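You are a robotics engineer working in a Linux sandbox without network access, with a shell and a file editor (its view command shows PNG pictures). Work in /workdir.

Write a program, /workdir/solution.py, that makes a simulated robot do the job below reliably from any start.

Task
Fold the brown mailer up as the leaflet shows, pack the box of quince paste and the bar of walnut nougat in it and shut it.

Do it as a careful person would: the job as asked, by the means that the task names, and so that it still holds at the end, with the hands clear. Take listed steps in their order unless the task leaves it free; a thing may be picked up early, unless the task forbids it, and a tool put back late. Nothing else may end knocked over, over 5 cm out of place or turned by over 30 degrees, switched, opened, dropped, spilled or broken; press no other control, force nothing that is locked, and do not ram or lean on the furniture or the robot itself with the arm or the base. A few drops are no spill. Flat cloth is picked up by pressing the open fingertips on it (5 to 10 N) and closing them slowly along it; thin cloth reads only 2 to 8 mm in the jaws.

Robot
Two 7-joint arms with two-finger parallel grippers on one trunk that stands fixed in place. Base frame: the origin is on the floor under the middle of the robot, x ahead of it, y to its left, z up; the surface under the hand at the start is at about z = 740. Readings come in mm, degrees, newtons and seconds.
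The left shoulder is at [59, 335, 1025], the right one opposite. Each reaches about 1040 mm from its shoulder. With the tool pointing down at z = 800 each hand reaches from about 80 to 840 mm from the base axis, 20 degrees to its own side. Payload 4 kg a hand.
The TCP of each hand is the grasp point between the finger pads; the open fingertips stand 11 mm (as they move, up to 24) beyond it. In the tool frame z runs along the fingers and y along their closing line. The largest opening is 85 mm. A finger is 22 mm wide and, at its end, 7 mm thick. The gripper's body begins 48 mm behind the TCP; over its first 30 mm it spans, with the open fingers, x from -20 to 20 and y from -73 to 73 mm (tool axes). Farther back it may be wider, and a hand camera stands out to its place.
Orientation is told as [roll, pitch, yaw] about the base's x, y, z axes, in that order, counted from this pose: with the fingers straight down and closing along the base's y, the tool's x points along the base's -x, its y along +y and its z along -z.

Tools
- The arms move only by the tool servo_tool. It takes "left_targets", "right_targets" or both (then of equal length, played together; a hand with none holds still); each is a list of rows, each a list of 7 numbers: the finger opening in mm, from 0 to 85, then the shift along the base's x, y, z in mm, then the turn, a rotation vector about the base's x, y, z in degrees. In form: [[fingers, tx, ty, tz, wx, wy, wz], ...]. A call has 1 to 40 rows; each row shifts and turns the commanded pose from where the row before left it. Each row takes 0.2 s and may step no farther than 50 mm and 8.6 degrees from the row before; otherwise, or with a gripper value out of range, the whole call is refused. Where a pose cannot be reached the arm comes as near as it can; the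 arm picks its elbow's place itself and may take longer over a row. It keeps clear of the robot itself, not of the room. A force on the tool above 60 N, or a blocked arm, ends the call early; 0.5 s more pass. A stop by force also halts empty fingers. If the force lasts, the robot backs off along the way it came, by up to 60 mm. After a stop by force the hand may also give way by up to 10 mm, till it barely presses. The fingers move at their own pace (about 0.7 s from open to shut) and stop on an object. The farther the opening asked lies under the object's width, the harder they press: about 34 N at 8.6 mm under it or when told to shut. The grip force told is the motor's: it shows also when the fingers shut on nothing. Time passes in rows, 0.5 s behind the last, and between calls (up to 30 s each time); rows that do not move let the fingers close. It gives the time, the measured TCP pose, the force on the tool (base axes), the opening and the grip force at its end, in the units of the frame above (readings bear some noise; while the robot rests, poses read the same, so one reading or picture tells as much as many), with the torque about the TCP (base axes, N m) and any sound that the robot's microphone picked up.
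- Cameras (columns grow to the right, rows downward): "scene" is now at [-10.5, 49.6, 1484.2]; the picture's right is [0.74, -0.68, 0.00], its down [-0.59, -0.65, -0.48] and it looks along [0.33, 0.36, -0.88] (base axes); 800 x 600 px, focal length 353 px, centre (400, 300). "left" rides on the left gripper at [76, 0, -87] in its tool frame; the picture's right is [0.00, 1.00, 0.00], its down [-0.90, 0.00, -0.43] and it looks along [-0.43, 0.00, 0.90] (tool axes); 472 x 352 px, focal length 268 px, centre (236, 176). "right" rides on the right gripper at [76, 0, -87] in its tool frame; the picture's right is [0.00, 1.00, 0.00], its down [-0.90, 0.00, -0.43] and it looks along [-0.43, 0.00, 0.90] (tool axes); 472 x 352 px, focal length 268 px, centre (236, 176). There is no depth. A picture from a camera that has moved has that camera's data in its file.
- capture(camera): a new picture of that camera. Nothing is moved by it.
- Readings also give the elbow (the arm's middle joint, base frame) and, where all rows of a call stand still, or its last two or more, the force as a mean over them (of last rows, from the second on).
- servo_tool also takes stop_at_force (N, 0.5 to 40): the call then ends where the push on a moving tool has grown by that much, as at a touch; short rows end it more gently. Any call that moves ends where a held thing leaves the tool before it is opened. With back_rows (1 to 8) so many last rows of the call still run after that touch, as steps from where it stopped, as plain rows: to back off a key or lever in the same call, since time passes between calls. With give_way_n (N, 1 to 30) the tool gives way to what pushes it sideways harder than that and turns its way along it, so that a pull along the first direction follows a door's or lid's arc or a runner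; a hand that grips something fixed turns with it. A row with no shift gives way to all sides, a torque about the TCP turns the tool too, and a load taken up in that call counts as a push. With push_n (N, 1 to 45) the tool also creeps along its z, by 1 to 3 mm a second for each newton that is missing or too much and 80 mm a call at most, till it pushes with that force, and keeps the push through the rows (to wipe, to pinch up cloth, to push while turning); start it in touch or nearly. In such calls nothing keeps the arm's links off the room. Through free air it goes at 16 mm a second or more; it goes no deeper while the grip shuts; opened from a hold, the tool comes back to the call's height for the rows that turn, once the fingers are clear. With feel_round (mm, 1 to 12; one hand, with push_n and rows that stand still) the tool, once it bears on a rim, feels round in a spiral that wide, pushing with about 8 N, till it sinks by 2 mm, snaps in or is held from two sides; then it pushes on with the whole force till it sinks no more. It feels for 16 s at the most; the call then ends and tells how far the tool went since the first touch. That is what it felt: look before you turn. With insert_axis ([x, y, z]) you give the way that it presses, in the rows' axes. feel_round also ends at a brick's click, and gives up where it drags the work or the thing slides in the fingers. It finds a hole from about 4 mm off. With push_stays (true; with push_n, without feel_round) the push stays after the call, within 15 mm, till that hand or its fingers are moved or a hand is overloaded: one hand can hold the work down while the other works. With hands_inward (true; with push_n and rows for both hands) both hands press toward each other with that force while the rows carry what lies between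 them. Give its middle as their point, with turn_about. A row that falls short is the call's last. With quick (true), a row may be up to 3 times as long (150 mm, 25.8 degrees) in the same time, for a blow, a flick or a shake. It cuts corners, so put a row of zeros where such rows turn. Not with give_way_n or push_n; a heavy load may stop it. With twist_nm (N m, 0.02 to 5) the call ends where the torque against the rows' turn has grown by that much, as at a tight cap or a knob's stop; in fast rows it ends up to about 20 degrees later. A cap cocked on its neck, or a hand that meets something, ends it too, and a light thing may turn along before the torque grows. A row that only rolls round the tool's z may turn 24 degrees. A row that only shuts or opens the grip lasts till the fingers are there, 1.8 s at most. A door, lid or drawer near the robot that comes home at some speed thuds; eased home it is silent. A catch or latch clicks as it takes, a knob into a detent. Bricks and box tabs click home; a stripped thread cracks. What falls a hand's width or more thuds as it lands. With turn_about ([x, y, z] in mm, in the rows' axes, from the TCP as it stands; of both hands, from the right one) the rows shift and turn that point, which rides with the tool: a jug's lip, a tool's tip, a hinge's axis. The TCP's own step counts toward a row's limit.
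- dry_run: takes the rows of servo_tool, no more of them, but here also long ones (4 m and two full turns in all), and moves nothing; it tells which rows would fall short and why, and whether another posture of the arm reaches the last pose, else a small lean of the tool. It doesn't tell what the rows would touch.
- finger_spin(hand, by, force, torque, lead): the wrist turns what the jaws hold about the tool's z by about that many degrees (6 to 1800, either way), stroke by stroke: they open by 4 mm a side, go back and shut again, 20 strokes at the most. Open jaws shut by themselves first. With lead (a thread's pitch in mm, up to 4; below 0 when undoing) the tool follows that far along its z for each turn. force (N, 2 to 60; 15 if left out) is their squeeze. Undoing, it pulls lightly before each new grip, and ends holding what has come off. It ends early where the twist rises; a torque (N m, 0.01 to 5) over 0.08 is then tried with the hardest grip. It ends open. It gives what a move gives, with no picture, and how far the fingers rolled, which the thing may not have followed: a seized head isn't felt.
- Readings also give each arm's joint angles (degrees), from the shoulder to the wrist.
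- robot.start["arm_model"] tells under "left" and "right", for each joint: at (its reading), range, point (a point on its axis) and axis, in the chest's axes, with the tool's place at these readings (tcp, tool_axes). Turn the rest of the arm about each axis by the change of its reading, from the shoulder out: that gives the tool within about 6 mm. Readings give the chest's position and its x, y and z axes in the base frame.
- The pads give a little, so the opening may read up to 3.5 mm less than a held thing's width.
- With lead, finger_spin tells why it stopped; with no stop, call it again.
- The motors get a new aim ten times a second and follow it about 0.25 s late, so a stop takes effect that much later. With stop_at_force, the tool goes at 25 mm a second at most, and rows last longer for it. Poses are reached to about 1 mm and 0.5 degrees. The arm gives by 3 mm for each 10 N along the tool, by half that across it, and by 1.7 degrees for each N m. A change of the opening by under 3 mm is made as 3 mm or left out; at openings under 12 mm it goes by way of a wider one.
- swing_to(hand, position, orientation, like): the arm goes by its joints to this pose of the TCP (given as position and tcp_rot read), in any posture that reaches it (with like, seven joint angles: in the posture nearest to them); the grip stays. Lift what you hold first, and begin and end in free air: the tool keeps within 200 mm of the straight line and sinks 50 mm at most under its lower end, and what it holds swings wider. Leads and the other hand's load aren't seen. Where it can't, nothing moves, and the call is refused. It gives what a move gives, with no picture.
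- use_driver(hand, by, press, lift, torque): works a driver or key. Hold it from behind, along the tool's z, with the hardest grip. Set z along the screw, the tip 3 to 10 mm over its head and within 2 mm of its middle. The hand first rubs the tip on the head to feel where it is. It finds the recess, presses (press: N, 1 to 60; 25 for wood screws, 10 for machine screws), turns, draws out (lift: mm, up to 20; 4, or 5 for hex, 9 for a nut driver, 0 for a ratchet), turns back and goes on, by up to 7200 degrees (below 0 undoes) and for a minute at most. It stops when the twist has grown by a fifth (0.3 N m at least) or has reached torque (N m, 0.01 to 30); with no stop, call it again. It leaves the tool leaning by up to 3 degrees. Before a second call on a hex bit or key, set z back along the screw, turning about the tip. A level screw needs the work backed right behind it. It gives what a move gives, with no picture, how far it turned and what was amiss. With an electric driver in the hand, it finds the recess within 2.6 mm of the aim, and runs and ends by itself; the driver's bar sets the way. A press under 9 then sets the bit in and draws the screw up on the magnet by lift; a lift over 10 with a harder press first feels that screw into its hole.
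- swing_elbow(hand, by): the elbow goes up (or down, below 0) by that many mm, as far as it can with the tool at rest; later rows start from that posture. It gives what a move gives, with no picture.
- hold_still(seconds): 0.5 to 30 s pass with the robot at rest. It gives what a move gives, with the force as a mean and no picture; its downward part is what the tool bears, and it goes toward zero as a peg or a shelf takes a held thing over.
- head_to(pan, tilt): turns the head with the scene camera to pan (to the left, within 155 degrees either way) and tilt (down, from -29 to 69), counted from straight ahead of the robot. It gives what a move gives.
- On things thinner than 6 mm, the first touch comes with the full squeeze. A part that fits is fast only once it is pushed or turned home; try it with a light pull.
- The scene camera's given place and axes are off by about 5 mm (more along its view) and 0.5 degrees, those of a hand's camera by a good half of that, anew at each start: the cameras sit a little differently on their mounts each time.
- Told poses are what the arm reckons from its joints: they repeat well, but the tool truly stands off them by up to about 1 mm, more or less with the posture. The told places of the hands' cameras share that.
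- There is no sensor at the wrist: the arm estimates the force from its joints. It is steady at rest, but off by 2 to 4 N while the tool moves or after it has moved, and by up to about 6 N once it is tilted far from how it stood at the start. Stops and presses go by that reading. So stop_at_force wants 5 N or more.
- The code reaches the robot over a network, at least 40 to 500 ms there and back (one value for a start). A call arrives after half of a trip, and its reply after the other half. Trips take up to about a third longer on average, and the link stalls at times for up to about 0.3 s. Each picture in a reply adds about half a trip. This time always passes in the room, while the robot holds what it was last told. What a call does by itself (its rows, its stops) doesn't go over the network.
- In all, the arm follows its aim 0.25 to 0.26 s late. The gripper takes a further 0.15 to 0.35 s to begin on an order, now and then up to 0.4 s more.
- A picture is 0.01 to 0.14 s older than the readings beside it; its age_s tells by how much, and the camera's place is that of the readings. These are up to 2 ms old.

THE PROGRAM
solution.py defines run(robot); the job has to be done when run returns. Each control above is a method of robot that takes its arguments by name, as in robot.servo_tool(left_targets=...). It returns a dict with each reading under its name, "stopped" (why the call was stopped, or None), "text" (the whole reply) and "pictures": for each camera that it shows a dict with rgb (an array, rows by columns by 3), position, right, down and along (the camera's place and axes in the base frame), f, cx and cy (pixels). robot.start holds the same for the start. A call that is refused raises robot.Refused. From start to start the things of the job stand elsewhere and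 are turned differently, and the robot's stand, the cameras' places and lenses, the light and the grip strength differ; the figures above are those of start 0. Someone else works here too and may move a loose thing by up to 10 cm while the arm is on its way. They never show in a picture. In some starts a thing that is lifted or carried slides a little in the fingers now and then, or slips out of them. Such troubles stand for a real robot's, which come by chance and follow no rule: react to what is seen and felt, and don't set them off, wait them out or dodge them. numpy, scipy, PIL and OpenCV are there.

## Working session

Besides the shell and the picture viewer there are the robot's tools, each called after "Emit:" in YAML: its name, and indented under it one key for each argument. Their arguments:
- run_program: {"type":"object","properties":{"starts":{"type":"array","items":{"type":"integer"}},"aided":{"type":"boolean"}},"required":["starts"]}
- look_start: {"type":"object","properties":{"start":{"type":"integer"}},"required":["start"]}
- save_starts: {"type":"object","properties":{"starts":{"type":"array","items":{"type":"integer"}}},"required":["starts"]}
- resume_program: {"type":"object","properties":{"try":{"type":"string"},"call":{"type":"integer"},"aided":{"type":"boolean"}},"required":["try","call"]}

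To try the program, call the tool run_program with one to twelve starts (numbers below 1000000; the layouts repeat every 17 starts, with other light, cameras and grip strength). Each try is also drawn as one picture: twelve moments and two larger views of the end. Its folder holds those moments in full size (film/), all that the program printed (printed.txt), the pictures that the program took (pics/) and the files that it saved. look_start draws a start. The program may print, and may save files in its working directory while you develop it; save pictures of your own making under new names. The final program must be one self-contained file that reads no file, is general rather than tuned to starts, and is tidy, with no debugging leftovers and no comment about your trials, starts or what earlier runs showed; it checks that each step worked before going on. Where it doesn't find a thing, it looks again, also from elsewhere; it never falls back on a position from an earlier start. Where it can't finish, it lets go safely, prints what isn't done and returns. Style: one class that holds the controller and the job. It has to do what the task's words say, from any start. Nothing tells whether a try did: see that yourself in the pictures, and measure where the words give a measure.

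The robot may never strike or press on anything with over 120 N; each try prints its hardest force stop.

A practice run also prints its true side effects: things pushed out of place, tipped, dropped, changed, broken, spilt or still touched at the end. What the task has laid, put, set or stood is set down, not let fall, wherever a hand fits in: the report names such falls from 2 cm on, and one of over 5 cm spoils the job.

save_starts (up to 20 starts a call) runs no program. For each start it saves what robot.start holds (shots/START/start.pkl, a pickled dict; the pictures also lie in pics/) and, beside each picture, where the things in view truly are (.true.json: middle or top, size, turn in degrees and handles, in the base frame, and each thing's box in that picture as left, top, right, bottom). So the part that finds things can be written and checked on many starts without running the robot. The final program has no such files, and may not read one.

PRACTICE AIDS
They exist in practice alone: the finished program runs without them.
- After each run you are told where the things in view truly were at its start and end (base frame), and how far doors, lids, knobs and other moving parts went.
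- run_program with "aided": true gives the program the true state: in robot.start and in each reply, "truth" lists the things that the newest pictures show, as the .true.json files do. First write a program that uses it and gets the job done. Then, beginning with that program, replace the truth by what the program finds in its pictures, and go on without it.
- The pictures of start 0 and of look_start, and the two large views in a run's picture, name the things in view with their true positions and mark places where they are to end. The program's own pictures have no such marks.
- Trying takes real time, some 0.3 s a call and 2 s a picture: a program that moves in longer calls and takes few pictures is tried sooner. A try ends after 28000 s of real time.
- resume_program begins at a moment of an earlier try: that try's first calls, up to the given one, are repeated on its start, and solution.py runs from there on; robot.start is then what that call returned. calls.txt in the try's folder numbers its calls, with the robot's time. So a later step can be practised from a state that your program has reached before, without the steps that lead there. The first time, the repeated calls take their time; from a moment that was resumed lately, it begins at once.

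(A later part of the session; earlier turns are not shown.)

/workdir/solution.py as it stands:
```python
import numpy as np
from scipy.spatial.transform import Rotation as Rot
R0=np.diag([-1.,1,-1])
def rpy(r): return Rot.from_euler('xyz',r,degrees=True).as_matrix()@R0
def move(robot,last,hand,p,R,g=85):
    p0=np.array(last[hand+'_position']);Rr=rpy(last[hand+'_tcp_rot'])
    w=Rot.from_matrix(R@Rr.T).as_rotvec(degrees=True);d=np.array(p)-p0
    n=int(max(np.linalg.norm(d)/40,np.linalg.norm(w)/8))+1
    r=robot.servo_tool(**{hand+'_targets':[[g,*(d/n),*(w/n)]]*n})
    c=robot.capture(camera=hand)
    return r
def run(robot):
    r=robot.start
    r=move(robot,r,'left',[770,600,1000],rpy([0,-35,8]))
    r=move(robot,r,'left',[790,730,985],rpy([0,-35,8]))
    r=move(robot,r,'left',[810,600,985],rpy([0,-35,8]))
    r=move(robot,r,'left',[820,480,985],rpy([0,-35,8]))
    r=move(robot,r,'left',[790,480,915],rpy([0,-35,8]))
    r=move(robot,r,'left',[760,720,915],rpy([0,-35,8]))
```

Emit:
run_program:
  starts: [0]

```text
start 0: the program ran to its end; ended at 14 s after 12 calls; force stops 0; side effects: none; picture: runs/004_start0/film.png
truly, at the start (base frame, mm): brown mailer middle [446.0, 617.0, 741.0], turned -103.0 degrees; box of quince paste middle [530.0, 228.0, 753.0], turned 169.0 degrees; brown mailer inside top [450.0, 616.0, 743.0], turned -103.0 degrees; bar of walnut nougat middle [407.0, 239.0, 753.0], turned 180.0 degrees; brown mailer back wall middle [533.0, 596.0, 741.0], turned to -0.0 degrees (shut 90.0, open 0.0); brown mailer right back ear middle [505.0, 485.0, 741.0], turned to 0.0 degrees (shut 90.0, open 0.0); brown mailer right outer wall middle [417.0, 494.0, 741.0], turned to -0.0 degrees (shut 90.0, open 0.0); brown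 mailer lid middle [618.0, 577.0, 741.0], turned to -0.0 degrees (shut 90.0, open 0.0); brown mailer right wall top middle [409.0, 459.0, 741.0], turned to 0.0 degrees (shut 90.0, open 0.0); brown mailer right lid wing middle [594.0, 473.0, 741.0], turned to 0.0 degrees (shut 90.0, open 0.0); brown mailer front wall middle [360.0, 637.0, 741.0], turned to 0.0 degrees (shut 90.0, open 0.0); brown mailer left back ear middle [558.0, 709.0, 741.0], turned to 0.0 degrees (shut 90.0, open 0.0); brown mailer right front ear middle [335.0, 525.0, 741.0], turned to -0.0 degrees (shut 90.0, open 0.0); brown mailer right inner wall middle [401.0, 425.0, 741.0], turned to 0.0 degrees (shut 90.0, open 0.0); brown mailer left outer wall middle [475.0, 739.0, 741.0], turned to -0.0 degrees (shut 90.0, open 0.0); brown mailer left lid wing middle [642.0, 680.0, 741.0], turned to 0.0 degrees (shut 90.0, open 0.0)
truly, at the end (base frame, mm): brown mailer middle [446.0, 617.0, 741.0], turned -103.0 degrees; box of quince paste middle [530.0, 228.0, 753.0], turned 169.0 degrees; brown mailer inside top [450.0, 616.0, 743.0], turned -103.0 degrees; bar of walnut nougat middle [407.0, 239.0, 753.0], turned 180.0 degrees; mailer leaflet middle [838.0, 610.0, 873.0], turned -82.0 degrees; brown mailer left lid wing middle [642.0, 680.0, 741.0], turned to 0.0 degrees (shut 90.0, open 0.0); brown mailer tuck flap middle [699.0, 558.0, 741.0], turned to -0.0 degrees (shut 90.0, open 0.0); brown mailer lid middle [618.0, 577.0, 741.0], turned to -0.0 degrees (shut 90.0, open 0.0); brown mailer left back ear middle [558.0, 709.0, 741.0], turned to 0.0 degrees (shut 90.0, open 0.0); brown mailer back wall middle [533.0, 596.0, 741.0], turned to -0.0 degrees (shut 90.0, open 0.0); brown mailer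 left outer wall middle [475.0, 739.0, 741.0], turned to -0.0 degrees (shut 90.0, open 0.0); brown mailer right lid wing middle [594.0, 473.0, 741.0], turned to 0.0 degrees (shut 90.0, open 0.0); walnut sweets tray middle [463.0, 234.0, 746.0], turned 85.0 degrees; brown mailer right back ear middle [505.0, 485.0, 741.0], turned to 0.0 degrees (shut 90.0, open 0.0); brown mailer front wall middle [360.0, 637.0, 741.0], turned to 0.0 degrees (shut 90.0, open 0.0); brown mailer right outer wall middle [417.0, 494.0, 741.0], turned to -0.0 degrees (shut 90.0, open 0.0)
truly, parts that move: brown mailer back wall turns from 90 (shut) to 0 (open) degrees: -0 at the start, -0 to -0 on the way, -0 at the end; brown mailer right back ear turns from 90 (shut) to 0 (open) degrees: 0 at the start, 0 to 0 on the way, 0 at the end; brown mailer right outer wall turns from 90 (shut) to 0 (open) degrees: -0 at the start, -0 to -0 on the way, -0 at the end; brown mailer lid turns from 90 (shut) to 0 (open) degrees: -0 at the start, -0 to -0 on the way, -0 at the end; brown mailer right wall top turns from 90 (shut) to 0 (open) degrees: 0 at the start, 0 to 0 on the way, 0 at the end; brown mailer right lid wing turns from 90 (shut) to 0 (open) degrees: 0 at the start, 0 to 0 on the way, 0 at the end; brown mailer front wall turns from 90 (shut) to 0 (open) degrees: 0 at the start, 0 to 0 on the way, 0 at the end; brown mailer left back ear turns from 90 (shut) to 0 (open) degrees: 0 at the start, 0 to 0 on the way, 0 at the end
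```

```bash
cd /workdir; python3 -c "
from PIL import Image
import glob
fs=sorted(glob.glob('runs/004_start0/pics/*_left.png'))[1:]
W=Image.new('RGB',(708*3,528*2))
for i,f in enumerate(fs): W.paste(Image.open(f).rotate(180).resize((708,528),Image.LANCZOS).point(lambda v:min(255,v*1.5)),((i%3)*708,(i//3)*528))
W.save('pics/a.png')
"
```

```text
(no output)
```

View /workdir/pics/a.png

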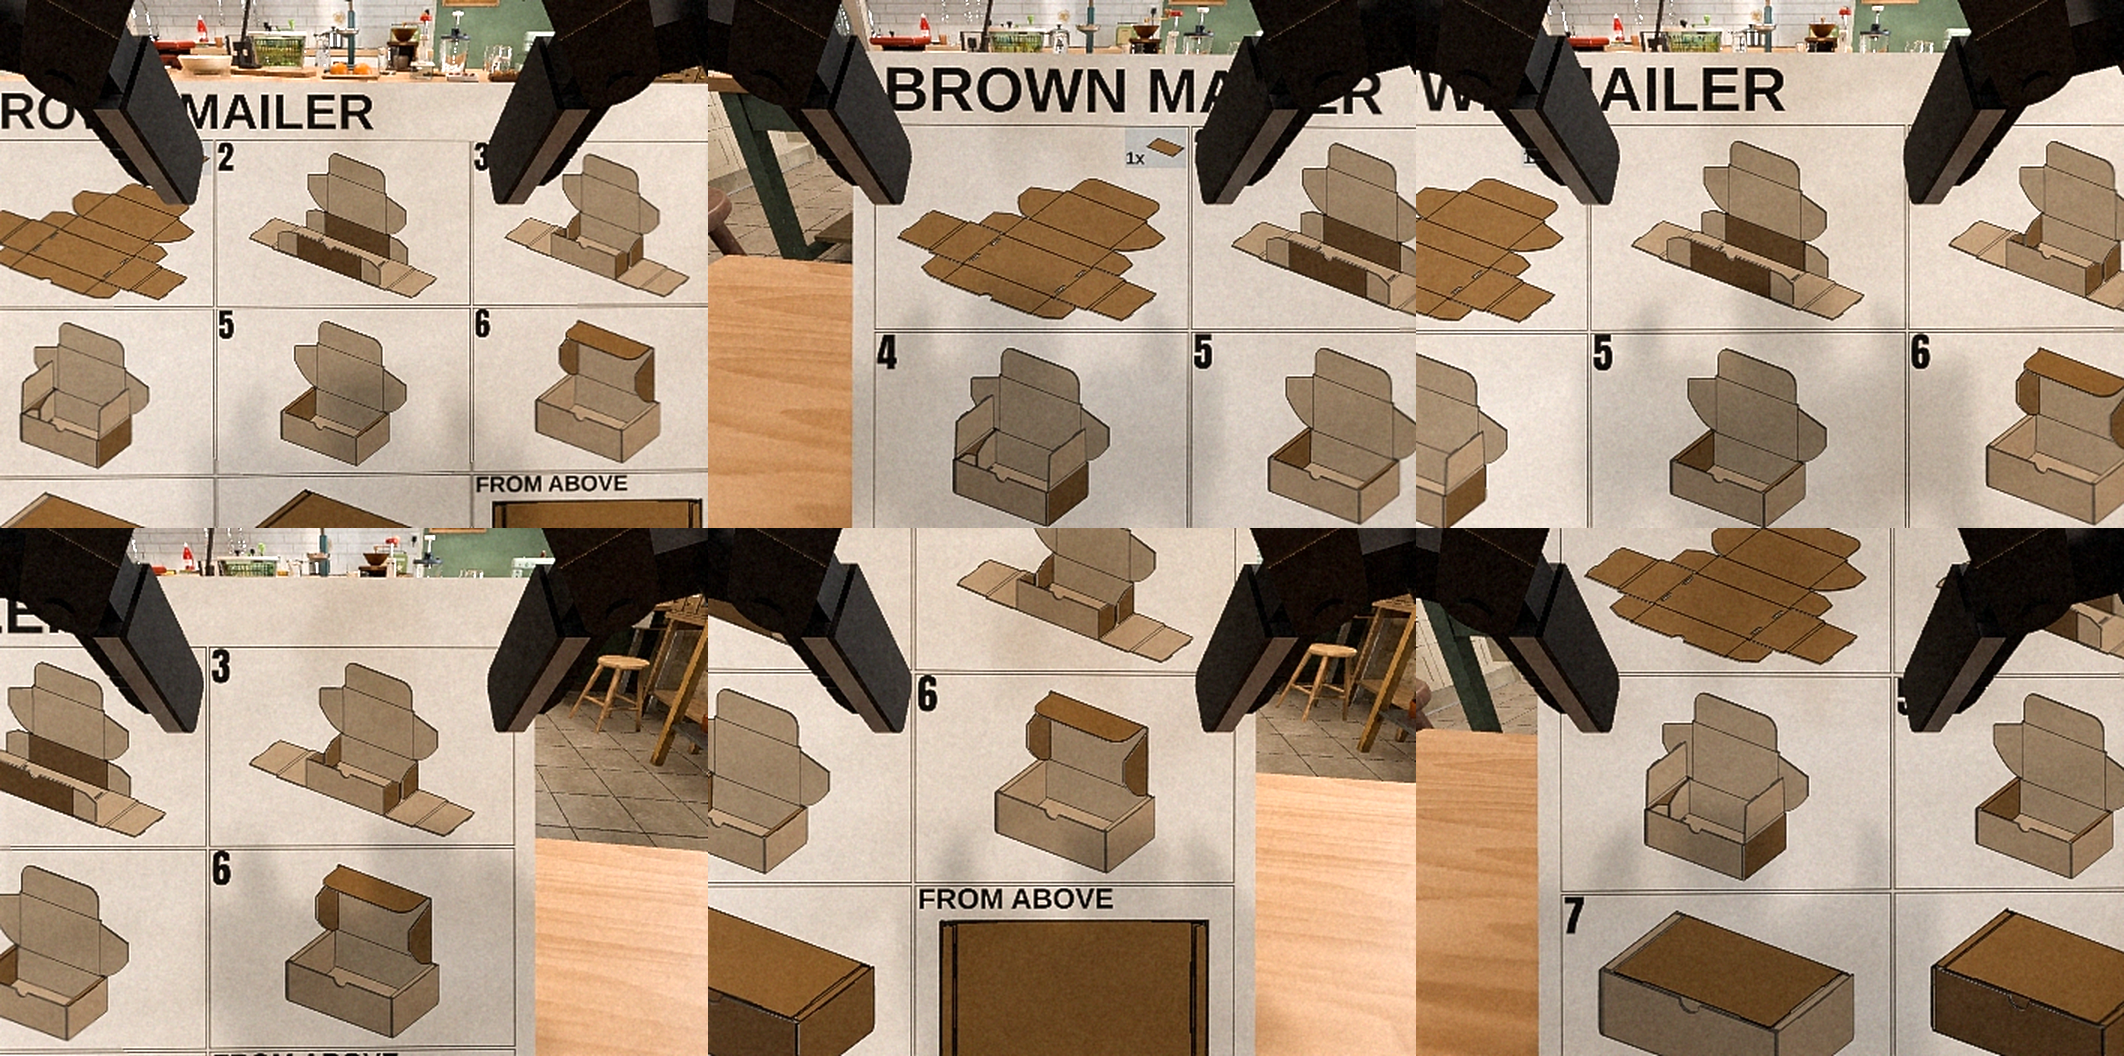

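```bash
cd /workdir; cat > util.py <<'E'
import json,numpy as np,cv2,glob,os
from PIL import Image
def load(path):
    c=json.load(open(path.replace('.png','.json')))
    c={k:np.array(v) if isinstance(v,list) else v for k,v in c.items()}
    c['rgb']=np.array(Image.open(path).convert('RGB'))
    return c
def proj(c,P):
    d=np.asarray(P,float)-c['position']; z=d@c['along']
    return np.stack([c['cx']+c['f']*(d@c['right'])/z,c['cy']+c['f']*(d@c['down'])/z],-1)
def rect(c,o,a,xs,ys,z,s):
    X,Y=np.meshgrid(np.arange(xs[1],xs[0],-1/s),np.arange(ys[1],ys[0],-1/s),indexing='ij')
    P=np.stack([o[0]+X*np.cos(a)-Y*np.sin(a),o[1]+X*np.sin(a)+Y*np.cos(a),X*0+z],-1)
    uv=proj(c,P).astype(np.float32)-0.5
    return cv2.remap(c['rgb'],uv[...,0],uv[...,1],cv2.INTER_CUBIC)
E
python3 - <<'E'
from util import *
a=np.arctan2(558-617,699-446); print(np.degrees(a))
outs=[]
for n in ['002','004']:
    c=load(f'runs/003_start0/pics/{n}_left.png')
    im=rect(c,[446,617],a,(-140,310),(-250,250),743,2)
    im=np.clip(im*1.6,0,255).astype(np.uint8)
    for x in range(-140,310,20):
        r=int((310-x)*2); cv2.line(im,(0,r),(12,r),(0,255,255),1); cv2.putText(im,str(x),(14,r+4),0,0.4,(0,255,255))
    for y in range(-240,250,20):
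        r=int((250-y)*2); cv2.line(im,(r,0),(r,12),(0,255,255),1); cv2.putText(im,str(y),(r-12,24),0,0.35,(0,255,255))
    outs.append(im)
Image.fromarray(np.hstack(outs)).save('pics/a.png')
E
```

```text
-13.126863018727338
```

View /workdir/pics/a.png

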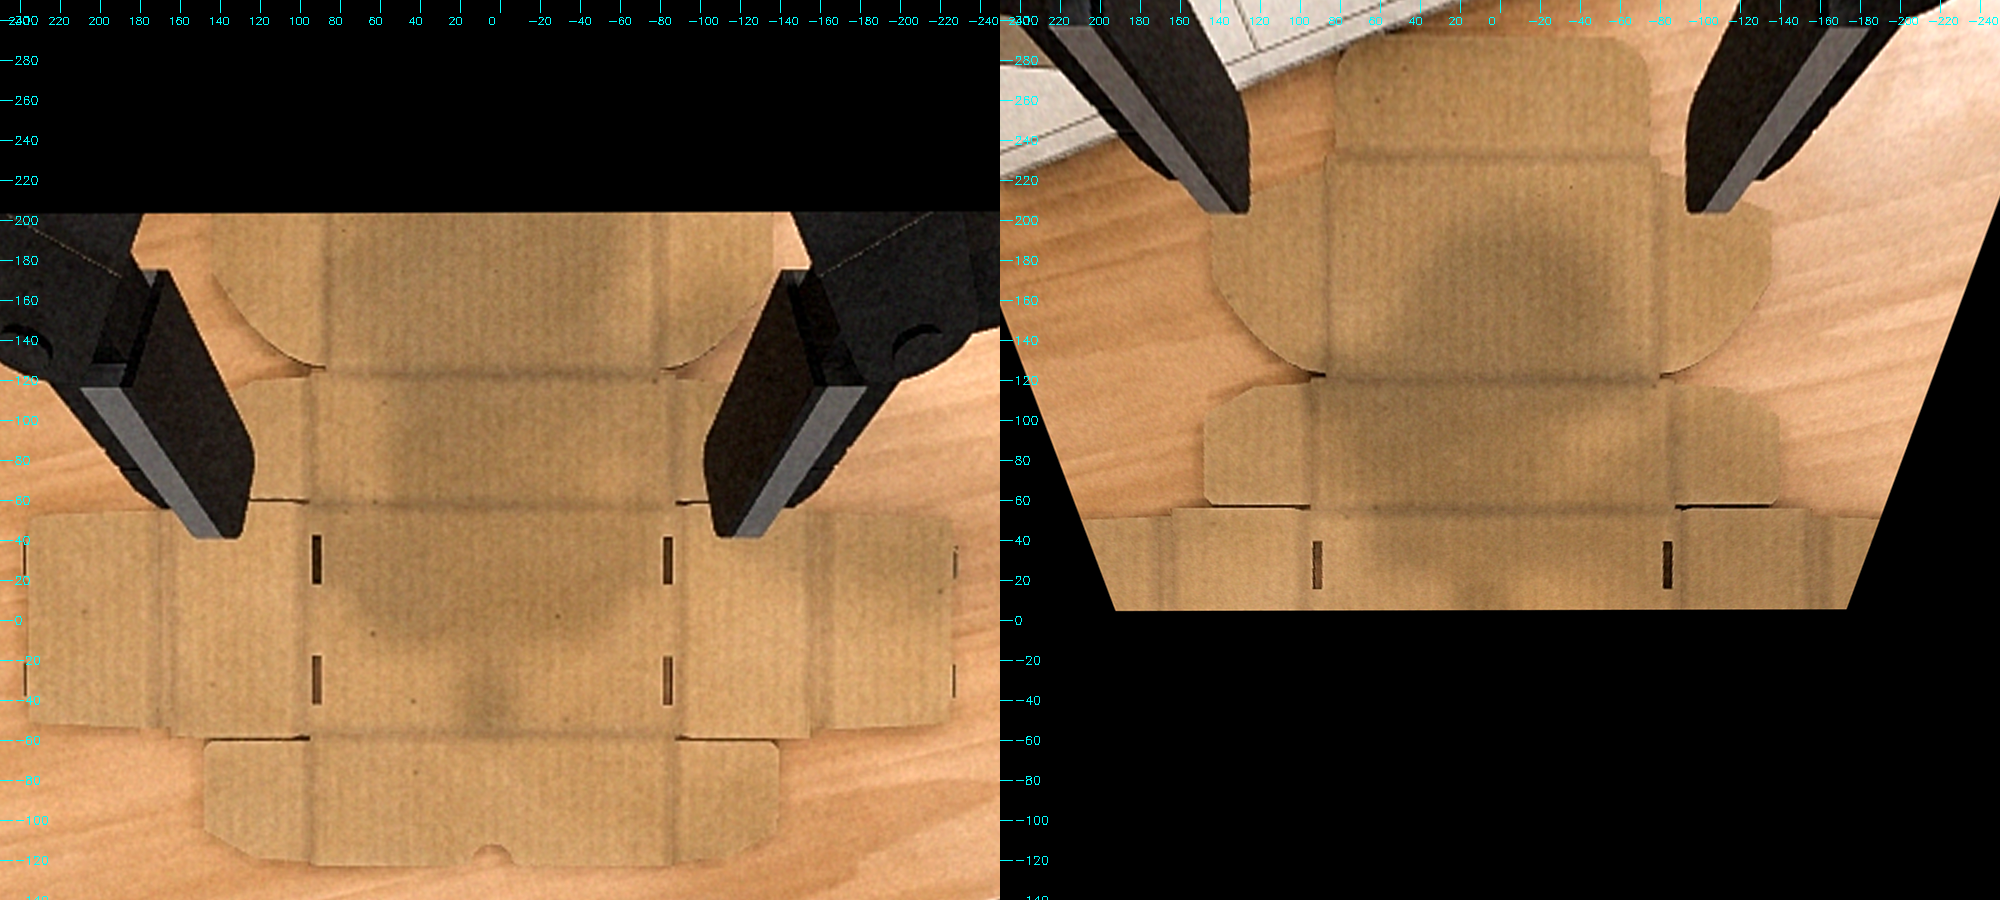

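```bash
cd /workdir; mkdir -p ex; cat > lib.py <<'E'
import numpy as np, pickle
from scipy.spatial.transform import Rotation as Rot
R0=np.diag([-1.,1,-1])
def rpy(*r): return Rot.from_euler('xyz',r,degrees=True).as_matrix()@R0
def rot(ax,deg):
    ax=np.asarray(ax,float); return Rot.from_rotvec(ax/np.linalg.norm(ax)*deg,degrees=True).as_matrix()
def V(*a): return np.array(a,float)
X,Y,Z=np.eye(3)
def frame(z,y):
    z=np.asarray(z,float); z=z/np.linalg.norm(z); y=np.asarray(y,float); y=y-z*(y@z); y/=np.linalg.norm(y)
    return np.stack([np.cross(y,z),y,z],1)
SHORT={'back wall':'B','front wall':'F','right back ear':'rbe','left back ear':'lbe','right front ear':'rfe','left front ear':'lfe','right outer wall':'rO','left outer wall':'lO','right wall top':'rT','left wall top':'lT','right inner wall':'rI','left inner wall':'lI','lid':'L','right lid wing':'rW','left lid wing':'lW','tuck flap':'T'}
class C:
    def __init__(s,robot):
        s.r=robot; s.last=robot.start; s.cmd={}; s.T={}; s.log=[]
        for h in('left','right'):
            s.sync(h); s.cmd[h][2]=min(85,max(0,s.last[h+'_finger_gap']))
        s.take(robot.start)
    def take(s,r):
        if 'left_position' in r: s.last=r
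        s.seen=[]
        for t in r.get('truth',[]) or []: s.T[t['name']]=t; s.seen.append(t['name'])
        s.log.append({k:v for k,v in r.items() if k not in('pictures','text')})
        return r
    def save(s): pickle.dump(s.log,open('log.pkl','wb'))
    def pose(s,h): return np.array(s.last[h+'_position']),rpy(*s.last[h+'_tcp_rot'])
    def sync(s,h):
        p,R=s.pose(h); g=s.cmd[h][2] if h in s.cmd else 85; s.cmd[h]=[p,R,g]
    def mailer(s):
        m=s.T['brown mailer']; a=m['yaw']+90
        for n in('tuck flap','lid','back wall'):
            t=s.T.get('brown mailer '+n)
            if t and 'brown mailer '+n in s.seen and abs(t['pivot'][2]-741)<2 and n!='back wall':
                d=np.array(t['pivot'])-m['centre']; a=np.degrees(np.arctan2(d[1],d[0])); break
        s.o=V(m['centre'][0],m['centre'][1],740); s.M=rot(Z,a); s.a=a
    def W(s,p,R,g): return (s.o+s.M@np.asarray(p,float),s.M@R,g)
    def rows(s,h,ways,mm,deg):
        out=[];p0,Ra,g0=s.cmd[h]
        for p,R,g in ways:
            w=Rot.from_matrix(R@Ra.T).as_rotvec(degrees=True); d=p-p0
            out.append([d,w,g0,g,max(1,int(np.ceil(max(np.linalg.norm(d)/mm,np.linalg.norm(w)/deg)-1e-6)))]); p0,Ra,g0=p,R,g
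        return out
    def go(s,left=None,right=None,mm=40,deg=8,world=False,**kw):
        ways={h:[(w if world else s.W(*w)) for w in (ws if isinstance(ws,list) else [ws])] for h,ws in(('left',left),('right',right)) if ws is not None}
        segs={h:s.rows(h,w,mm,deg) for h,w in ways.items()}
        ns=np.max([[g[4] for g in sg] for sg in segs.values()],0)
        rows={h:[[float(g[3]),*(g[0]/n),*(g[1]/n)] for g,n in zip(sg,ns) for k in range(n)] for h,sg in segs.items()}
        N=int(sum(ns))
        for i in range(0,N,40):
            r=s.take(s.r.servo_tool(**{h+'_targets':[[float(x) for x in q] for q in v[i:i+40]] for h,v in rows.items()},**kw))
            if r['stopped']: break
        for h,w in ways.items():
            s.cmd[h]=list(w[-1])
            if r['stopped'] or 'push_n' in kw: s.sync(h)
        return r
    def local(s,h):
        p,R=s.pose(h); return s.M.T@(p-s.o),s.M.T@R
    def ang(s):
        return ' '.join(f"{SHORT[n[13:]]}={s.T[n]['now']:.0f}" for n in sorted(s.seen) if n[13:] in SHORT and abs(s.T[n]['now'])>0.4)
    def show(s,tag,hands='lr'):
        r=s.last; t=f"[{len(s.log)-1}] {tag}"
        for h in('left','right'):
            if h[0] in hands:
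                p,R=s.local(h); t+=f" | {h[0]} {np.round(p,1).tolist()} e={np.linalg.norm(s.pose(h)[0]-s.cmd[h][0]):.1f} F{np.round(s.M.T@r[h+'_force'],1).tolist()} g{r[h+'_finger_gap']}/{r[h+'_gripper_force']}"
        m=s.T['brown mailer']
        t+=f" | m{np.round(s.M.T@(np.array(m['centre'])-s.o)).astype(int).tolist()} y{m['yaw']+90-s.a:.0f} t{m['tilt']} {s.ang()}"
        if r['stopped']: t+=' STOP '+str(r['stopped'])[:90]
        for l in r['text'].split('\n'):
            if 'sound' in l or 'short' in l: t+=' !! '+l[:200]
        print(t)
    def cap(s,c='scene'): return s.take(s.r.capture(camera=c))
E
cat > ex/e1.py <<'E'
def run(robot):
    c=C(robot); c.mailer(); print(c.o,c.a)
    D=rpy(0,0,0)
    c.go(left=((-150,160,60),D,85)); c.show('above','l')
    r=c.go(left=((-150,160,0),D,85),mm=3,stop_at_force=6); c.show('open table','l'); print(r['text'])
    p,_=c.local('left')
    c.go(left=(p,D,85)); c.show('zero','l')
    c.go(left=(p-[0,0,3],D,85)); c.show('-3','l')
    c.go(left=(p-[0,0,3],D,85)); c.show('zero','l')
    c.go(left=(p+[0,0,30],D,85)); c.show('+30','l')
    for g in (60,40,20,0):
        c.go(left=(p+[0,0,30],D,g)); c.go(left=(p+[0,0,15],D,g))
        c.go(left=((-150,160,0),D,g),mm=1,stop_at_force=6); c.show(f'table {g}','l')
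    c.go(left=[((-150,160,50),D,0),((0,0,50),D,0),((0,0,32),D,0)])
    c.go(left=((0,0,0),D,0),mm=1,stop_at_force=6); c.show('card','l')
    p,_=c.local('left')
    c.go(left=(p+[0,20,0],D,0),mm=5); c.show('drag','l')
    c.go(left=(p+[0,0,0],D,0),mm=5); c.show('drag','l')
    c.go(left=(p+[0,0,0],rpy(0,0,10),0),deg=2); c.show('turn','l')
    c.go(left=(p+[0,0,0],rpy(0,0,0),0),deg=2); c.show('turn','l')
    c.cap('left'); c.show('cap','l'); print(c.seen)
    c.cap('scene'); c.show('cap','l'); print(c.seen)
    c.save()
E
cat > mk <<'E'
#!/bin/bash
cat lib.py ex/$1.py > solution.py
E
chmod +x mk; ./mk e1
```

```text
(no output)
```

Emit:
run_program:
  starts: [5]
  aided: true

```text
start 5: the program ran to its end; ended at 40 s after 26 calls; force stops 0; side effects: none; picture: runs/005_start5/film.png
truly, at the start (base frame, mm): brown mailer middle [368.0, 281.0, 741.0], turned -101.0 degrees; box of quince paste middle [404.0, -133.0, 753.0], turned -89.0 degrees; brown mailer inside top [372.0, 280.0, 743.0], turned -101.0 degrees; bar of walnut nougat middle [418.0, -256.0, 753.0], turned -78.0 degrees; brown mailer left back ear middle [476.0, 377.0, 741.0], turned to 0.0 degrees (shut 90.0, open 0.0); brown mailer left wall top middle [399.0, 440.0, 741.0], turned to 0.0 degrees (shut 90.0, open 0.0); brown mailer left outer wall middle [392.0, 405.0, 741.0], turned to -0.0 degrees (shut 90.0, open 0.0); brown mailer left inner wall middle [406.0, 475.0, 741.0], turned to 0.0 degrees (shut 90.0, open 0.0); brown mailer right inner wall middle [331.0, 88.0, 741.0], turned to 0.0 degrees (shut 90.0, open 0.0); brown mailer left lid wing middle [562.0, 352.0, 741.0], turned to 0.0 degrees (shut 90.0, open 0.0); brown mailer right wall top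 middle [338.0, 122.0, 741.0], turned to 0.0 degrees (shut 90.0, open 0.0); brown mailer back wall middle [456.0, 264.0, 741.0], turned to -0.0 degrees (shut 90.0, open 0.0); walnut sweets tray middle [412.0, -201.0, 746.0], turned -173.0 degrees; brown mailer left front ear middle [304.0, 411.0, 741.0], turned to -0.0 degrees (shut 90.0, open 0.0); brown mailer lid middle [542.0, 248.0, 741.0], turned to -0.0 degrees (shut 90.0, open 0.0); brown mailer right outer wall middle [344.0, 157.0, 741.0], turned to -0.0 degrees (shut 90.0, open 0.0)
truly, at the end (base frame, mm): brown mailer middle [368.0, 281.0, 741.0], turned -101.0 degrees; box of quince paste middle [404.0, -133.0, 753.0], turned -89.0 degrees; brown mailer inside top [372.0, 281.0, 743.0], turned -101.0 degrees; bar of walnut nougat middle [418.0, -256.0, 753.0], turned -78.0 degrees; brown mailer front wall middle [281.0, 298.0, 742.0], turned to 0.0 degrees (shut 90.0, open 0.0); brown mailer back wall middle [456.0, 264.0, 741.0], turned to -0.0 degrees (shut 90.0, open 0.0); brown mailer right outer wall middle [344.0, 158.0, 742.0], turned to 0.0 degrees (shut 90.0, open 0.0); brown mailer left outer wall middle [392.0, 405.0, 742.0], turned to 0.0 degrees (shut 90.0, open 0.0); brown mailer right front ear middle [260.0, 185.0, 742.0], turned to 0.0 degrees (shut 90.0, open 0.0); brown mailer left front ear middle [304.0, 411.0, 742.0], turned to 0.0 degrees (shut 90.0, open 0.0); brown mailer right back ear middle [432.0, 152.0, 742.0], turned to 0.0 degrees (shut 90.0, open 0.0); brown mailer left back ear middle [476.0, 378.0, 742.0], turned to 0.0 degrees (shut 90.0, open 0.0); brown mailer right wall top middle [337.0, 122.0, 742.0], turned to -0.0 degrees (shut 90.0, open 0.0); brown mailer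 left wall top middle [399.0, 440.0, 742.0], turned to -0.0 degrees (shut 90.0, open 0.0); brown mailer lid middle [542.0, 248.0, 742.0], turned to 0.0 degrees (shut 90.0, open 0.0); brown mailer right inner wall middle [331.0, 88.0, 742.0], turned to -0.0 degrees (shut 90.0, open 0.0)
truly, parts that move: brown mailer left back ear turns from 90 (shut) to 0 (open) degrees: 0 at the start, 0 to 0 on the way, 0 at the end; brown mailer left wall top turns from 90 (shut) to 0 (open) degrees: 0 at the start, 0 to 0 on the way, -0 at the end; brown mailer left outer wall turns from 90 (shut) to 0 (open) degrees: -0 at the start, -0 to -0 on the way, 0 at the end; brown mailer left inner wall turns from 90 (shut) to 0 (open) degrees: 0 at the start, 0 to 0 on the way, -0 at the end; brown mailer right inner wall turns from 90 (shut) to 0 (open) degrees: 0 at the start, 0 to 0 on the way, -0 at the end; brown mailer left lid wing turns from 90 (shut) to 0 (open) degrees: 0 at the start, 0 to 0 on the way, 0 at the end; brown mailer right wall top turns from 90 (shut) to 0 (open) degrees: 0 at the start, 0 to 0 on the way, -0 at the end; brown mailer back wall turns from 90 (shut) to 0 (open) degrees: -0 at the start, -0 to -0 on the way, -0 at the end
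g85.2/0.0 | m[0, 0, 1] y-0 t0 
[6] +30 | l [-147.3, 163.2, 54.1] e=12.3 F[-1.2, -1.3, -2.9] g85.2/0.2 | m[0, 0, 1] y-0 t0 
[9] table 60 | l [-148.2, 163.5, 18.9] e=0.0 F[-0.9, -2.1, -0.2] g60.4/0.0 | m[0, 0, 1] y-0 t0  STOP stopped in row 23 (left hand): the force on the tool changed by as much as was asked; the 
[12] table 40 | l [-148.6, 161.9, 22.6] e=0.0 F[-1.7, -1.1, 0.6] g40.4/0.1 | m[0, 0, 1] y-0 t0  STOP stopped in row 9 (left hand): the force on the tool changed by as much as was asked; the c
[15] table 20 | l [-147.9, 161.2, 24.1] e=0.0 F[-0.5, 1.2, -0.7] g20.4/0.0 | m[0, 0, 1] y-0 t0  STOP stopped in row 6 (left hand): the force on the tool changed by as much as was asked; the c
[18] table 0 | l [-147.7, 161.7, 23.8] e=0.0 F[-3.3, -1.1, -0.8] g0.0/27.0 | m[0, 0, 1] y-0 t0  STOP stopped in row 6 (left hand): the force on the tool changed by as much as was asked; the c
[20] card | l [-1.6, -0.5, 26.7] e=0.0 F[-2.2, -1.8, -0.8] g0.0/27.3 | m[0, 0, 1] y-0 t0  STOP stopped in row 10 (left hand): the force on the tool changed by as much as was asked; the 
[21] drag | l [-1.6, 20.0, 27.0] e=0.6 F[-1.9, -1.1, -0.5] g0.0/27.1 | m[0, 0, 2] y-0 t0 
[22] drag | l [-1.7, -0.8, 26.8] e=0.3 F[-0.2, 1.2, -0.9] g0.0/26.9 | m[0, 0, 2] y-0 t0 
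[23] turn | l [-1.1, -0.9, 26.9] e=0.7 F[-0.6, -0.4, -0.7] g0.0/27.2 | m[0, 0, 1] y-0 t0 
[24] turn | l [-1.3, -0.7, 26.7] e=0.4 F[-1.1, -0.6, -1.1] g0.0/27.3 | m[0, 0, 1] y-0 t0 
[25] cap | l [-1.3, -0.7, 26.7] e=0.4 F[-1.1, -0.6, -1.1] g0.0/27.3 | m[0, 0, 1] y-0 t0 
['brown mailer', 'box of quince paste', 'brown mailer inside', 'bar of walnut nougat', 'brown mailer front wall', 'brown mailer back wall', 'brown mailer right outer wall', 'brown mailer left outer wall', 'brown mailer right front ear', 'brown mailer left front ear', 'brown mailer right back ear', 'brown mailer left back ear', 'brown mailer right wall top', 'brown mailer left wall top', 'brown mailer lid', 'brown mailer right inner wall']
[26] cap | l [-1.3, -0.7, 26.7] e=0.4 F[-1.1, -0.6, -1.1] g0.0/27.3 | m[0, 0, 1] y-0 t0 
['brown mailer', 'box of quince paste', 'brown mailer inside', 'bar of walnut nougat', 'brown mailer front wall', 'brown mailer back wall', 'brown mailer right outer wall', 'brown mailer left outer wall', 'brown mailer right front ear', 'brown mailer left front ear', 'brown mailer right back ear', 'brown mailer left back ear', 'brown mailer right wall top', 'brown mailer left wall top', 'brown mailer lid', 'brown mailer right inner wall']
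```

```bash
cd /workdir; cat $(ls -d runs/* | tail -1)/printed.txt
```

```text
[368. 281. 740.] -10.850104629797377
[1] above | l [-150.1, 160.2, 60.0] e=0.2 F[-0.2, -1.2, 0.1] g85.2/0.1 | m[0, 0, 1] y-0 t0 
[2] open table | l [-148.1, 161.5, 12.0] e=12.2 F[0.1, -1.0, 0.1] g85.2/0.1 | m[0, 0, 1] y-0 t0  !! left hand out of reach, approached as far as the arm can: row 17 (row 17: joint 4, 7 at its end (1 is at the shoulder); short by 4.0 mm and 0.0 degrees)
clock: 7.0
left_position: [252.9, 467.5, 752.0]
left_tcp_rot: [-0.3, 0.4, -10.8]
left_force: [-0.1, -1.0, 0.1]
left_wrist_torque: [0.01, -0.12, 0.04]
left_finger_gap: 85.2
left_gripper_force: 0.1
left_joint angles: [-37.9, 33.6, -2.9, 145.1, 42.1, 2.5, -175.8]
left_elbow: [240.0, 477.0, 1375.0]
left hand out of reach, approached as far as the arm can: row 17 (row 17: joint 4, 7 at its end (1 is at the shoulder); short by 4.0 mm and 0.0 degrees)
right_position: [374.8, -29.3, 1073.2]
right_tcp_rot: [0.0, 0.0, 0.0]
right_force: [0.0, -0.3, -0.2]
right_wrist_torque: [0.1, -0.01, -0.03]
right_finger_gap: 85.2
right_gripper_force: 0.1
right_joint angles: [40.3, 17.3, -4.5, 80.8, 1.4, 81.9, 135.2]
right_elbow: [159.1, -254.0, 1427.0]
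left joints allow a turn about the tool's z of: [360.0, -80.0]
chest position: [-0.2, 0.0, 1024.8]
chest axes: [[1.0, 0.0, 0.0], [0.0, 1.0, 0.0], [0.0, 0.0, 1.0]]
head pan, tilt: [12.0, 62.1]
[3] zero | l [-146.4, 163.7, 23.8] e=12.1 F[-0.8, -0.9, -2.4] g85.2/0.1 | m[0, 0, 1] y-0 t0 
[4] -3 | l [-146.1, 163.8, 21.0] e=12.4 F[-1.2, -0.7, -0.9] g85.2/0.0 | m[0, 0, 1] y-0 t0 
[5] zero | l [-146.1, 163.7, 21.1] e=12.5 F[-1.2, -0.7, -0.8] g85.2/0.0 | m[0, 0, 1] y-0 t0 
[6] +30 | l [-147.3, 163.2, 54.1] e=12.3 F[-1.2, -1.3, -2.9] g85.2/0.2 | m[0, 0, 1] y-0 t0 
[9] table 60 | l [-148.2, 163.5, 18.9] e=0.0 F[-0.9, -2.1, -0.2] g60.4/0.0 | m[0, 0, 1] y-0 t0  STOP stopped in row 23 (left hand): the force on the tool changed by as much as was asked; the 
[12] table 40 | l [-148.6, 161.9, 22.6] e=0.0 F[-1.7, -1.1, 0.6] g40.4/0.1 | m[0, 0, 1] y-0 t0  STOP stopped in row 9 (left hand): the force on the tool changed by as much as was asked; the c
[15] table 20 | l [-147.9, 161.2, 24.1] e=0.0 F[-0.5, 1.2, -0.7] g20.4/0.0 | m[0, 0, 1] y-0 t0  STOP stopped in row 6 (left hand): the force on the tool changed by as much as was asked; the c
[18] table 0 | l [-147.7, 161.7, 23.8] e=0.0 F[-3.3, -1.1, -0.8] g0.0/27.0 | m[0, 0, 1] y-0 t0  STOP stopped in row 6 (left hand): the force on the tool changed by as much as was asked; the c
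[20] card | l [-1.6, -0.5, 26.7] e=0.0 F[-2.2, -1.8, -0.8] g0.0/27.3 | m[0, 0, 1] y-0 t0  STOP stopped in row 10 (left hand): the force on the tool changed by as much as was asked; the 
[21] drag | l [-1.6, 20.0, 27.0] e=0.6 F[-1.9, -1.1, -0.5] g0.0/27.1 | m[0, 0, 2] y-0 t0 
[22] drag | l [-1.7, -0.8, 26.8] e=0.3 F[-0.2, 1.2, -0.9] g0.0/26.9 | m[0, 0, 2] y-0 t0 
[23] turn | l [-1.1, -0.9, 26.9] e=0.7 F[-0.6, -0.4, -0.7] g0.0/27.2 | m[0, 0, 1] y-0 t0 
[24] turn | l [-1.3, -0.7, 26.7] e=0.4 F[-1.1, -0.6, -1.1] g0.0/27.3 | m[0, 0, 1] y-0 t0 
[25] cap | l [-1.3, -0.7, 26.7] e=0.4 F[-1.1, -0.6, -1.1] g0.0/27.3 | m[0, 0, 1] y-0 t0 
['brown mailer', 'box of quince paste', 'brown mailer inside', 'bar of walnut nougat', 'brown mailer front wall', 'brown mailer back wall', 'brown mailer right outer wall', 'brown mailer left outer wall', 'brown mailer right front ear', 'brown mailer left front ear', 'brown mailer right back ear', 'brown mailer left back ear', 'brown mailer right wall top', 'brown mailer left wall top', 'brown mailer lid', 'brown mailer right inner wall']
[26] cap | l [-1.3, -0.7, 26.7] e=0.4 F[-1.1, -0.6, -1.1] g0.0/27.3 | m[0, 0, 1] y-0 t0 
['brown mailer', 'box of quince paste', 'brown mailer inside', 'bar of walnut nougat', 'brown mailer front wall', 'brown mailer back wall', 'brown mailer right outer wall', 'brown mailer left outer wall', 'brown mailer right front ear', 'brown mailer left front ear', 'brown mailer right back ear', 'brown mailer left back ear', 'brown mailer right wall top', 'brown mailer left wall top', 'brown mailer lid', 'brown mailer right inner wall']
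```

```bash
cd /workdir; cat >> lib.py <<'E'
def ext(g): return np.sqrt(57**2-(g/2-5.5)**2)-32.6
def tip(pt,R,g,y=0,x=0,dz=0):
    """TCP pose such that the tool point (x,y,tip+dz) is at pt"""
    return (np.asarray(pt,float)-R@V(x,y,ext(g)+dz),R,g)
E
cat > ex/e2.py <<'E'
def run(robot):
    c=C(robot); c.mailer(); print(c.o,c.a)
    # tool y along +X (A is the +y finger)
    def P(phi,g,xa=-33,za=3,y=-35):
        R=rot(Y,phi)@rpy(0,0,-90)
        return tip((xa,y,za),R,g,y=g/2+7)
    c.go(left=P(-2,84,za=60)); c.show('above','l')
    c.go(left=P(-2,84,za=10),mm=20)
    c.go(left=P(-2,84,za=3),mm=2); c.show('touch','l')
    c.go(left=P(-1.5,84,za=0),mm=1); c.show('press','l')
    c.go(left=P(-1.5,80,za=0),mm=1); c.show('close','l')
    c.cap('left')
    for phi,g in((2,80),(5,77),(10,77),(15,74),(20,71),(20,65),(20,55),(20,45),(20,35),(20,25)):
        c.go(left=P(phi,g,za=0),mm=2,deg=1); c.show(f'{phi} {g}','l')
    c.cap('left')
    c.go(left=P(20,84,za=0),mm=2,deg=1); c.show('open','l')
    c.take(robot.hold_still(seconds=3)); c.show('wait','l')
    c.cap('left')
    c.save()
E
./mk e2; cat > last <<'E'
#!/bin/bash
cat $(ls -d runs/* | tail -1)/printed.txt
E
cat > mont.py <<'E'
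import sys,glob
from PIL import Image,ImageDraw
run=sys.argv[1]
if run=='l': run=sorted(glob.glob('runs/*/'))[-1]
else: run=sorted(glob.glob(f'runs/{run}*/'))[-1]
pat=sys.argv[2] if len(sys.argv)>2 else 'left'
fs=[f for f in sorted(glob.glob(run+'pics/*.png')) if any(p in f for p in pat.split(',')) and '/000_' not in f]
if len(sys.argv)>3: fs=eval('fs['+sys.argv[3]+']')
w,h=472,352
cols=min(4,len(fs)); rows=(len(fs)+cols-1)//cols
W=Image.new('RGB',(w*cols,h*rows))
for i,f in enumerate(fs):
    im=Image.open(f).convert('RGB')
    if im.size!=(w,h): im=im.crop((164,124,164+w,124+h))
    im=im.point(lambda v:int(255*(v/255)**0.7)); ImageDraw.Draw(im).text((4,4),f.split('/')[-1],fill=(0,255,255))
    W.paste(im,((i%cols)*w,(i//cols)*h))
W.save('pics/a.png'); print(len(fs))
E
chmod +x last
```

```text
(no output)
```

Emit:
run_program:
  starts: [0]
  aided: true

```text
start 0: the program ran to its end; ended at 34 s after 20 calls; force stops 0; side effects: gift is still touched; picture: runs/006_start0/film.png
truly, at the start (base frame, mm): brown mailer middle [446.0, 617.0, 741.0], turned -103.0 degrees; box of quince paste middle [530.0, 228.0, 753.0], turned 169.0 degrees; brown mailer inside top [450.0, 616.0, 743.0], turned -103.0 degrees; bar of walnut nougat middle [407.0, 239.0, 753.0], turned 180.0 degrees; brown mailer back wall middle [533.0, 596.0, 741.0], turned to -0.0 degrees (shut 90.0, open 0.0); brown mailer right back ear middle [505.0, 485.0, 741.0], turned to 0.0 degrees (shut 90.0, open 0.0); brown mailer right outer wall middle [417.0, 494.0, 741.0], turned to -0.0 degrees (shut 90.0, open 0.0); brown mailer lid middle [618.0, 577.0, 741.0], turned to -0.0 degrees (shut 90.0, open 0.0); brown mailer right wall top middle [409.0, 459.0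, 741.0], turned to 0.0 degrees (shut 90.0, open 0.0); brown mailer right lid wing middle [594.0, 473.0, 741.0], turned to 0.0 degrees (shut 90.0, open 0.0); brown mailer front wall middle [360.0, 637.0, 741.0], turned to 0.0 degrees (shut 90.0, open 0.0); brown mailer left back ear middle [558.0, 709.0, 741.0], turned to 0.0 degrees (shut 90.0, open 0.0); brown mailer right front ear middle [335.0, 525.0, 741.0], turned to -0.0 degrees (shut 90.0, open 0.0); brown mailer right inner wall middle [401.0, 425.0, 741.0], turned to 0.0 degrees (shut 90.0, open 0.0); brown mailer left outer wall middle [475.0, 739.0, 741.0], turned to -0.0 degrees (shut 90.0, open 0.0); brown mailer left lid wing middle [642.0, 680.0, 741.0], turned to 0.0 degrees (shut 90.0, open 0.0)
truly, at the end (base frame, mm): brown mailer middle [433.0, 620.0, 741.0], turned -103.0 degrees; box of quince paste middle [530.0, 228.0, 753.0], turned 169.0 degrees; brown mailer inside top [437.0, 619.0, 743.0], turned -103.0 degrees; bar of walnut nougat middle [407.0, 239.0, 753.0], turned 180.0 degrees; brown mailer front wall middle [347.0, 640.0, 742.0], turned to 1.0 degrees (shut 90.0, open 0.0); brown mailer right front ear middle [321.0, 528.0, 742.0], turned to 0.0 degrees (shut 90.0, open 0.0); brown mailer right outer wall middle [404.0, 497.0, 742.0], turned to 0.0 degrees (shut 90.0, open 0.0); brown mailer right wall top middle [396.0, 462.0, 742.0], turned to 0.0 degrees (shut 90.0, open 0.0); brown mailer back wall middle [520.0, 600.0, 741.0], turned to -0.0 degrees (shut 90.0, open 0.0); brown mailer right back ear middle [492.0, 488.0, 742.0], turned to 0.0 degrees (shut 90.0, open 0.0); brown mailer right inner wall middle [388.0, 428.0, 742.0], turned to 0.0 degrees (shut 90.0, open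 0.0); brown mailer lid middle [605.0, 580.0, 742.0], turned to 0.0 degrees (shut 90.0, open 0.0); brown mailer right lid wing middle [581.0, 476.0, 742.0], turned to 0.0 degrees (shut 90.0, open 0.0); brown mailer left lid wing middle [629.0, 683.0, 742.0], turned to 0.0 degrees (shut 90.0, open 0.0); brown mailer tuck flap middle [686.0, 560.0, 742.0], turned to -0.0 degrees (shut 90.0, open 0.0); walnut sweets tray middle [463.0, 234.0, 746.0], turned 85.0 degrees
truly, parts that move: brown mailer back wall turns from 90 (shut) to 0 (open) degrees: -0 at the start, -0 to -0 on the way, -0 at the end; brown mailer right back ear turns from 90 (shut) to 0 (open) degrees: 0 at the start, 0 to 0 on the way, 0 at the end; brown mailer right outer wall turns from 90 (shut) to 0 (open) degrees: -0 at the start, -0 to -0 on the way, 0 at the end; brown mailer lid turns from 90 (shut) to 0 (open) degrees: -0 at the start, -0 to -0 on the way, 0 at the end; brown mailer right wall top turns from 90 (shut) to 0 (open) degrees: 0 at the start, 0 to 0 on the way, 0 at the end; brown mailer right lid wing turns from 90 (shut) to 0 (open) degrees: 0 at the start, 0 to 0 on the way, 0 at the end; brown mailer front wall turns from 90 (shut) to 0 (open) degrees: 0 at the start, 0 to 1.1 on the way, 1 at the end; brown mailer left back ear turns from 90 (shut) to 0 (open) degrees: 0 at the start, 0 to 0 on the way, 0 at the end
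[446. 617. 740.] -13.34872711328738
[1] above | l [-82.5, -35.3, 69.7] e=0.4 F[0.5, 1.4, -0.3] g85.3/0.1 | m[0, 0, 1] y0 t0 
[3] touch | l [-82.8, -35.1, 12.4] e=0.5 F[0.1, 1.0, 1.6] g85.3/0.0 | m[0, 0, 2] y0 t0 
[4] press | l [-82.5, -35.0, 12.3] e=2.4 F[-1.2, 0.3, 7.8] g85.7/0.7 | m[0, 0, 1] y0 t0 
[5] close | l [-82.3, -34.5, 13.8] e=3.0 F[-2.6, 0.9, 6.7] g81.6/4.3 | m[-1, 0, 1] y0 t0 
[7] 2 80 | l [-79.2, -34.9, 17.3] e=0.0 F[-0.4, 1.4, 1.3] g80.2/0.3 | m[1, 0, 1] y0 t0 F=1 STOP stopped in row 4 (left hand): the held thing left the tool; the commanded pose is now the 
[8] 5 77 | l [-76.3, -34.4, 19.5] e=2.0 F[0.0, -1.4, 4.4] g77.9/2.1 | m[1, 0, 1] y0 t0 F=1
[9] 10 77 | l [-74.6, -34.0, 23.1] e=2.0 F[-1.2, 1.2, 3.9] g77.9/1.4 | m[1, 0, 1] y0 t0 F=1
[10] 15 74 | l [-70.7, -34.4, 27.2] e=1.8 F[0.6, 2.1, 2.5] g74.5/1.4 | m[0, 0, 1] y0 t0 F=1
[11] 20 71 | l [-67.1, -34.3, 30.2] e=1.1 F[-0.5, 1.1, 4.2] g72.1/1.0 | m[0, 0, 1] y0 t0 F=1
[12] 20 65 | l [-63.2, -34.3, 30.4] e=1.2 F[0.5, 1.4, 3.1] g65.6/1.0 | m[-1, 0, 2] y0 t0 F=1
[13] 20 55 | l [-58.9, -34.3, 30.2] e=0.8 F[-2.1, 0.5, 1.2] g56.1/0.0 | m[-2, 0, 1] y0 t0 F=1
[14] 20 45 | l [-53.1, -34.9, 30.6] e=0.2 F[-0.5, 1.6, 1.5] g45.6/0.1 | m[-2, 0, 2] y0 t0 F=1
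[15] 20 35 | l [-48.4, -35.1, 29.4] e=0.8 F[-0.1, 0.8, 2.4] g36.0/0.0 | m[-2, 0, 2] y0 t0 F=1
[16] 20 25 | l [-42.8, -34.4, 29.0] e=0.7 F[-0.1, 0.3, 1.7] g25.5/0.0 | m[0, 0, 1] y0 t0 F=1
[18] open | l [-71.7, -34.9, 28.3] e=3.7 F[3.3, -0.2, 4.7] g85.3/3.1 | m[-13, 0, 1] y0 t0 F=1
[19] wait | l [-72.3, -35.0, 28.7] e=3.3 F[2.5, 0.7, 3.7] g85.3/2.1 | m[-13, 0, 1] y0 t0 F=1
```

```bash
cd /workdir; ./last | head -8; python3 mont.py l
```

```text
[446. 617. 740.] -13.34872711328738
[1] above | l [-82.5, -35.3, 69.7] e=0.4 F[0.5, 1.4, -0.3] g85.3/0.1 | m[0, 0, 1] y0 t0 
[3] touch | l [-82.8, -35.1, 12.4] e=0.5 F[0.1, 1.0, 1.6] g85.3/0.0 | m[0, 0, 2] y0 t0 
[4] press | l [-82.5, -35.0, 12.3] e=2.4 F[-1.2, 0.3, 7.8] g85.7/0.7 | m[0, 0, 1] y0 t0 
[5] close | l [-82.3, -34.5, 13.8] e=3.0 F[-2.6, 0.9, 6.7] g81.6/4.3 | m[-1, 0, 1] y0 t0 
[7] 2 80 | l [-79.2, -34.9, 17.3] e=0.0 F[-0.4, 1.4, 1.3] g80.2/0.3 | m[1, 0, 1] y0 t0 F=1 STOP stopped in row 4 (left hand): the held thing left the tool; the commanded pose is now the 
[8] 5 77 | l [-76.3, -34.4, 19.5] e=2.0 F[0.0, -1.4, 4.4] g77.9/2.1 | m[1, 0, 1] y0 t0 F=1
[9] 10 77 | l [-74.6, -34.0, 23.1] e=2.0 F[-1.2, 1.2, 3.9] g77.9/1.4 | m[1, 0, 1] y0 t0 F=1
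3
```

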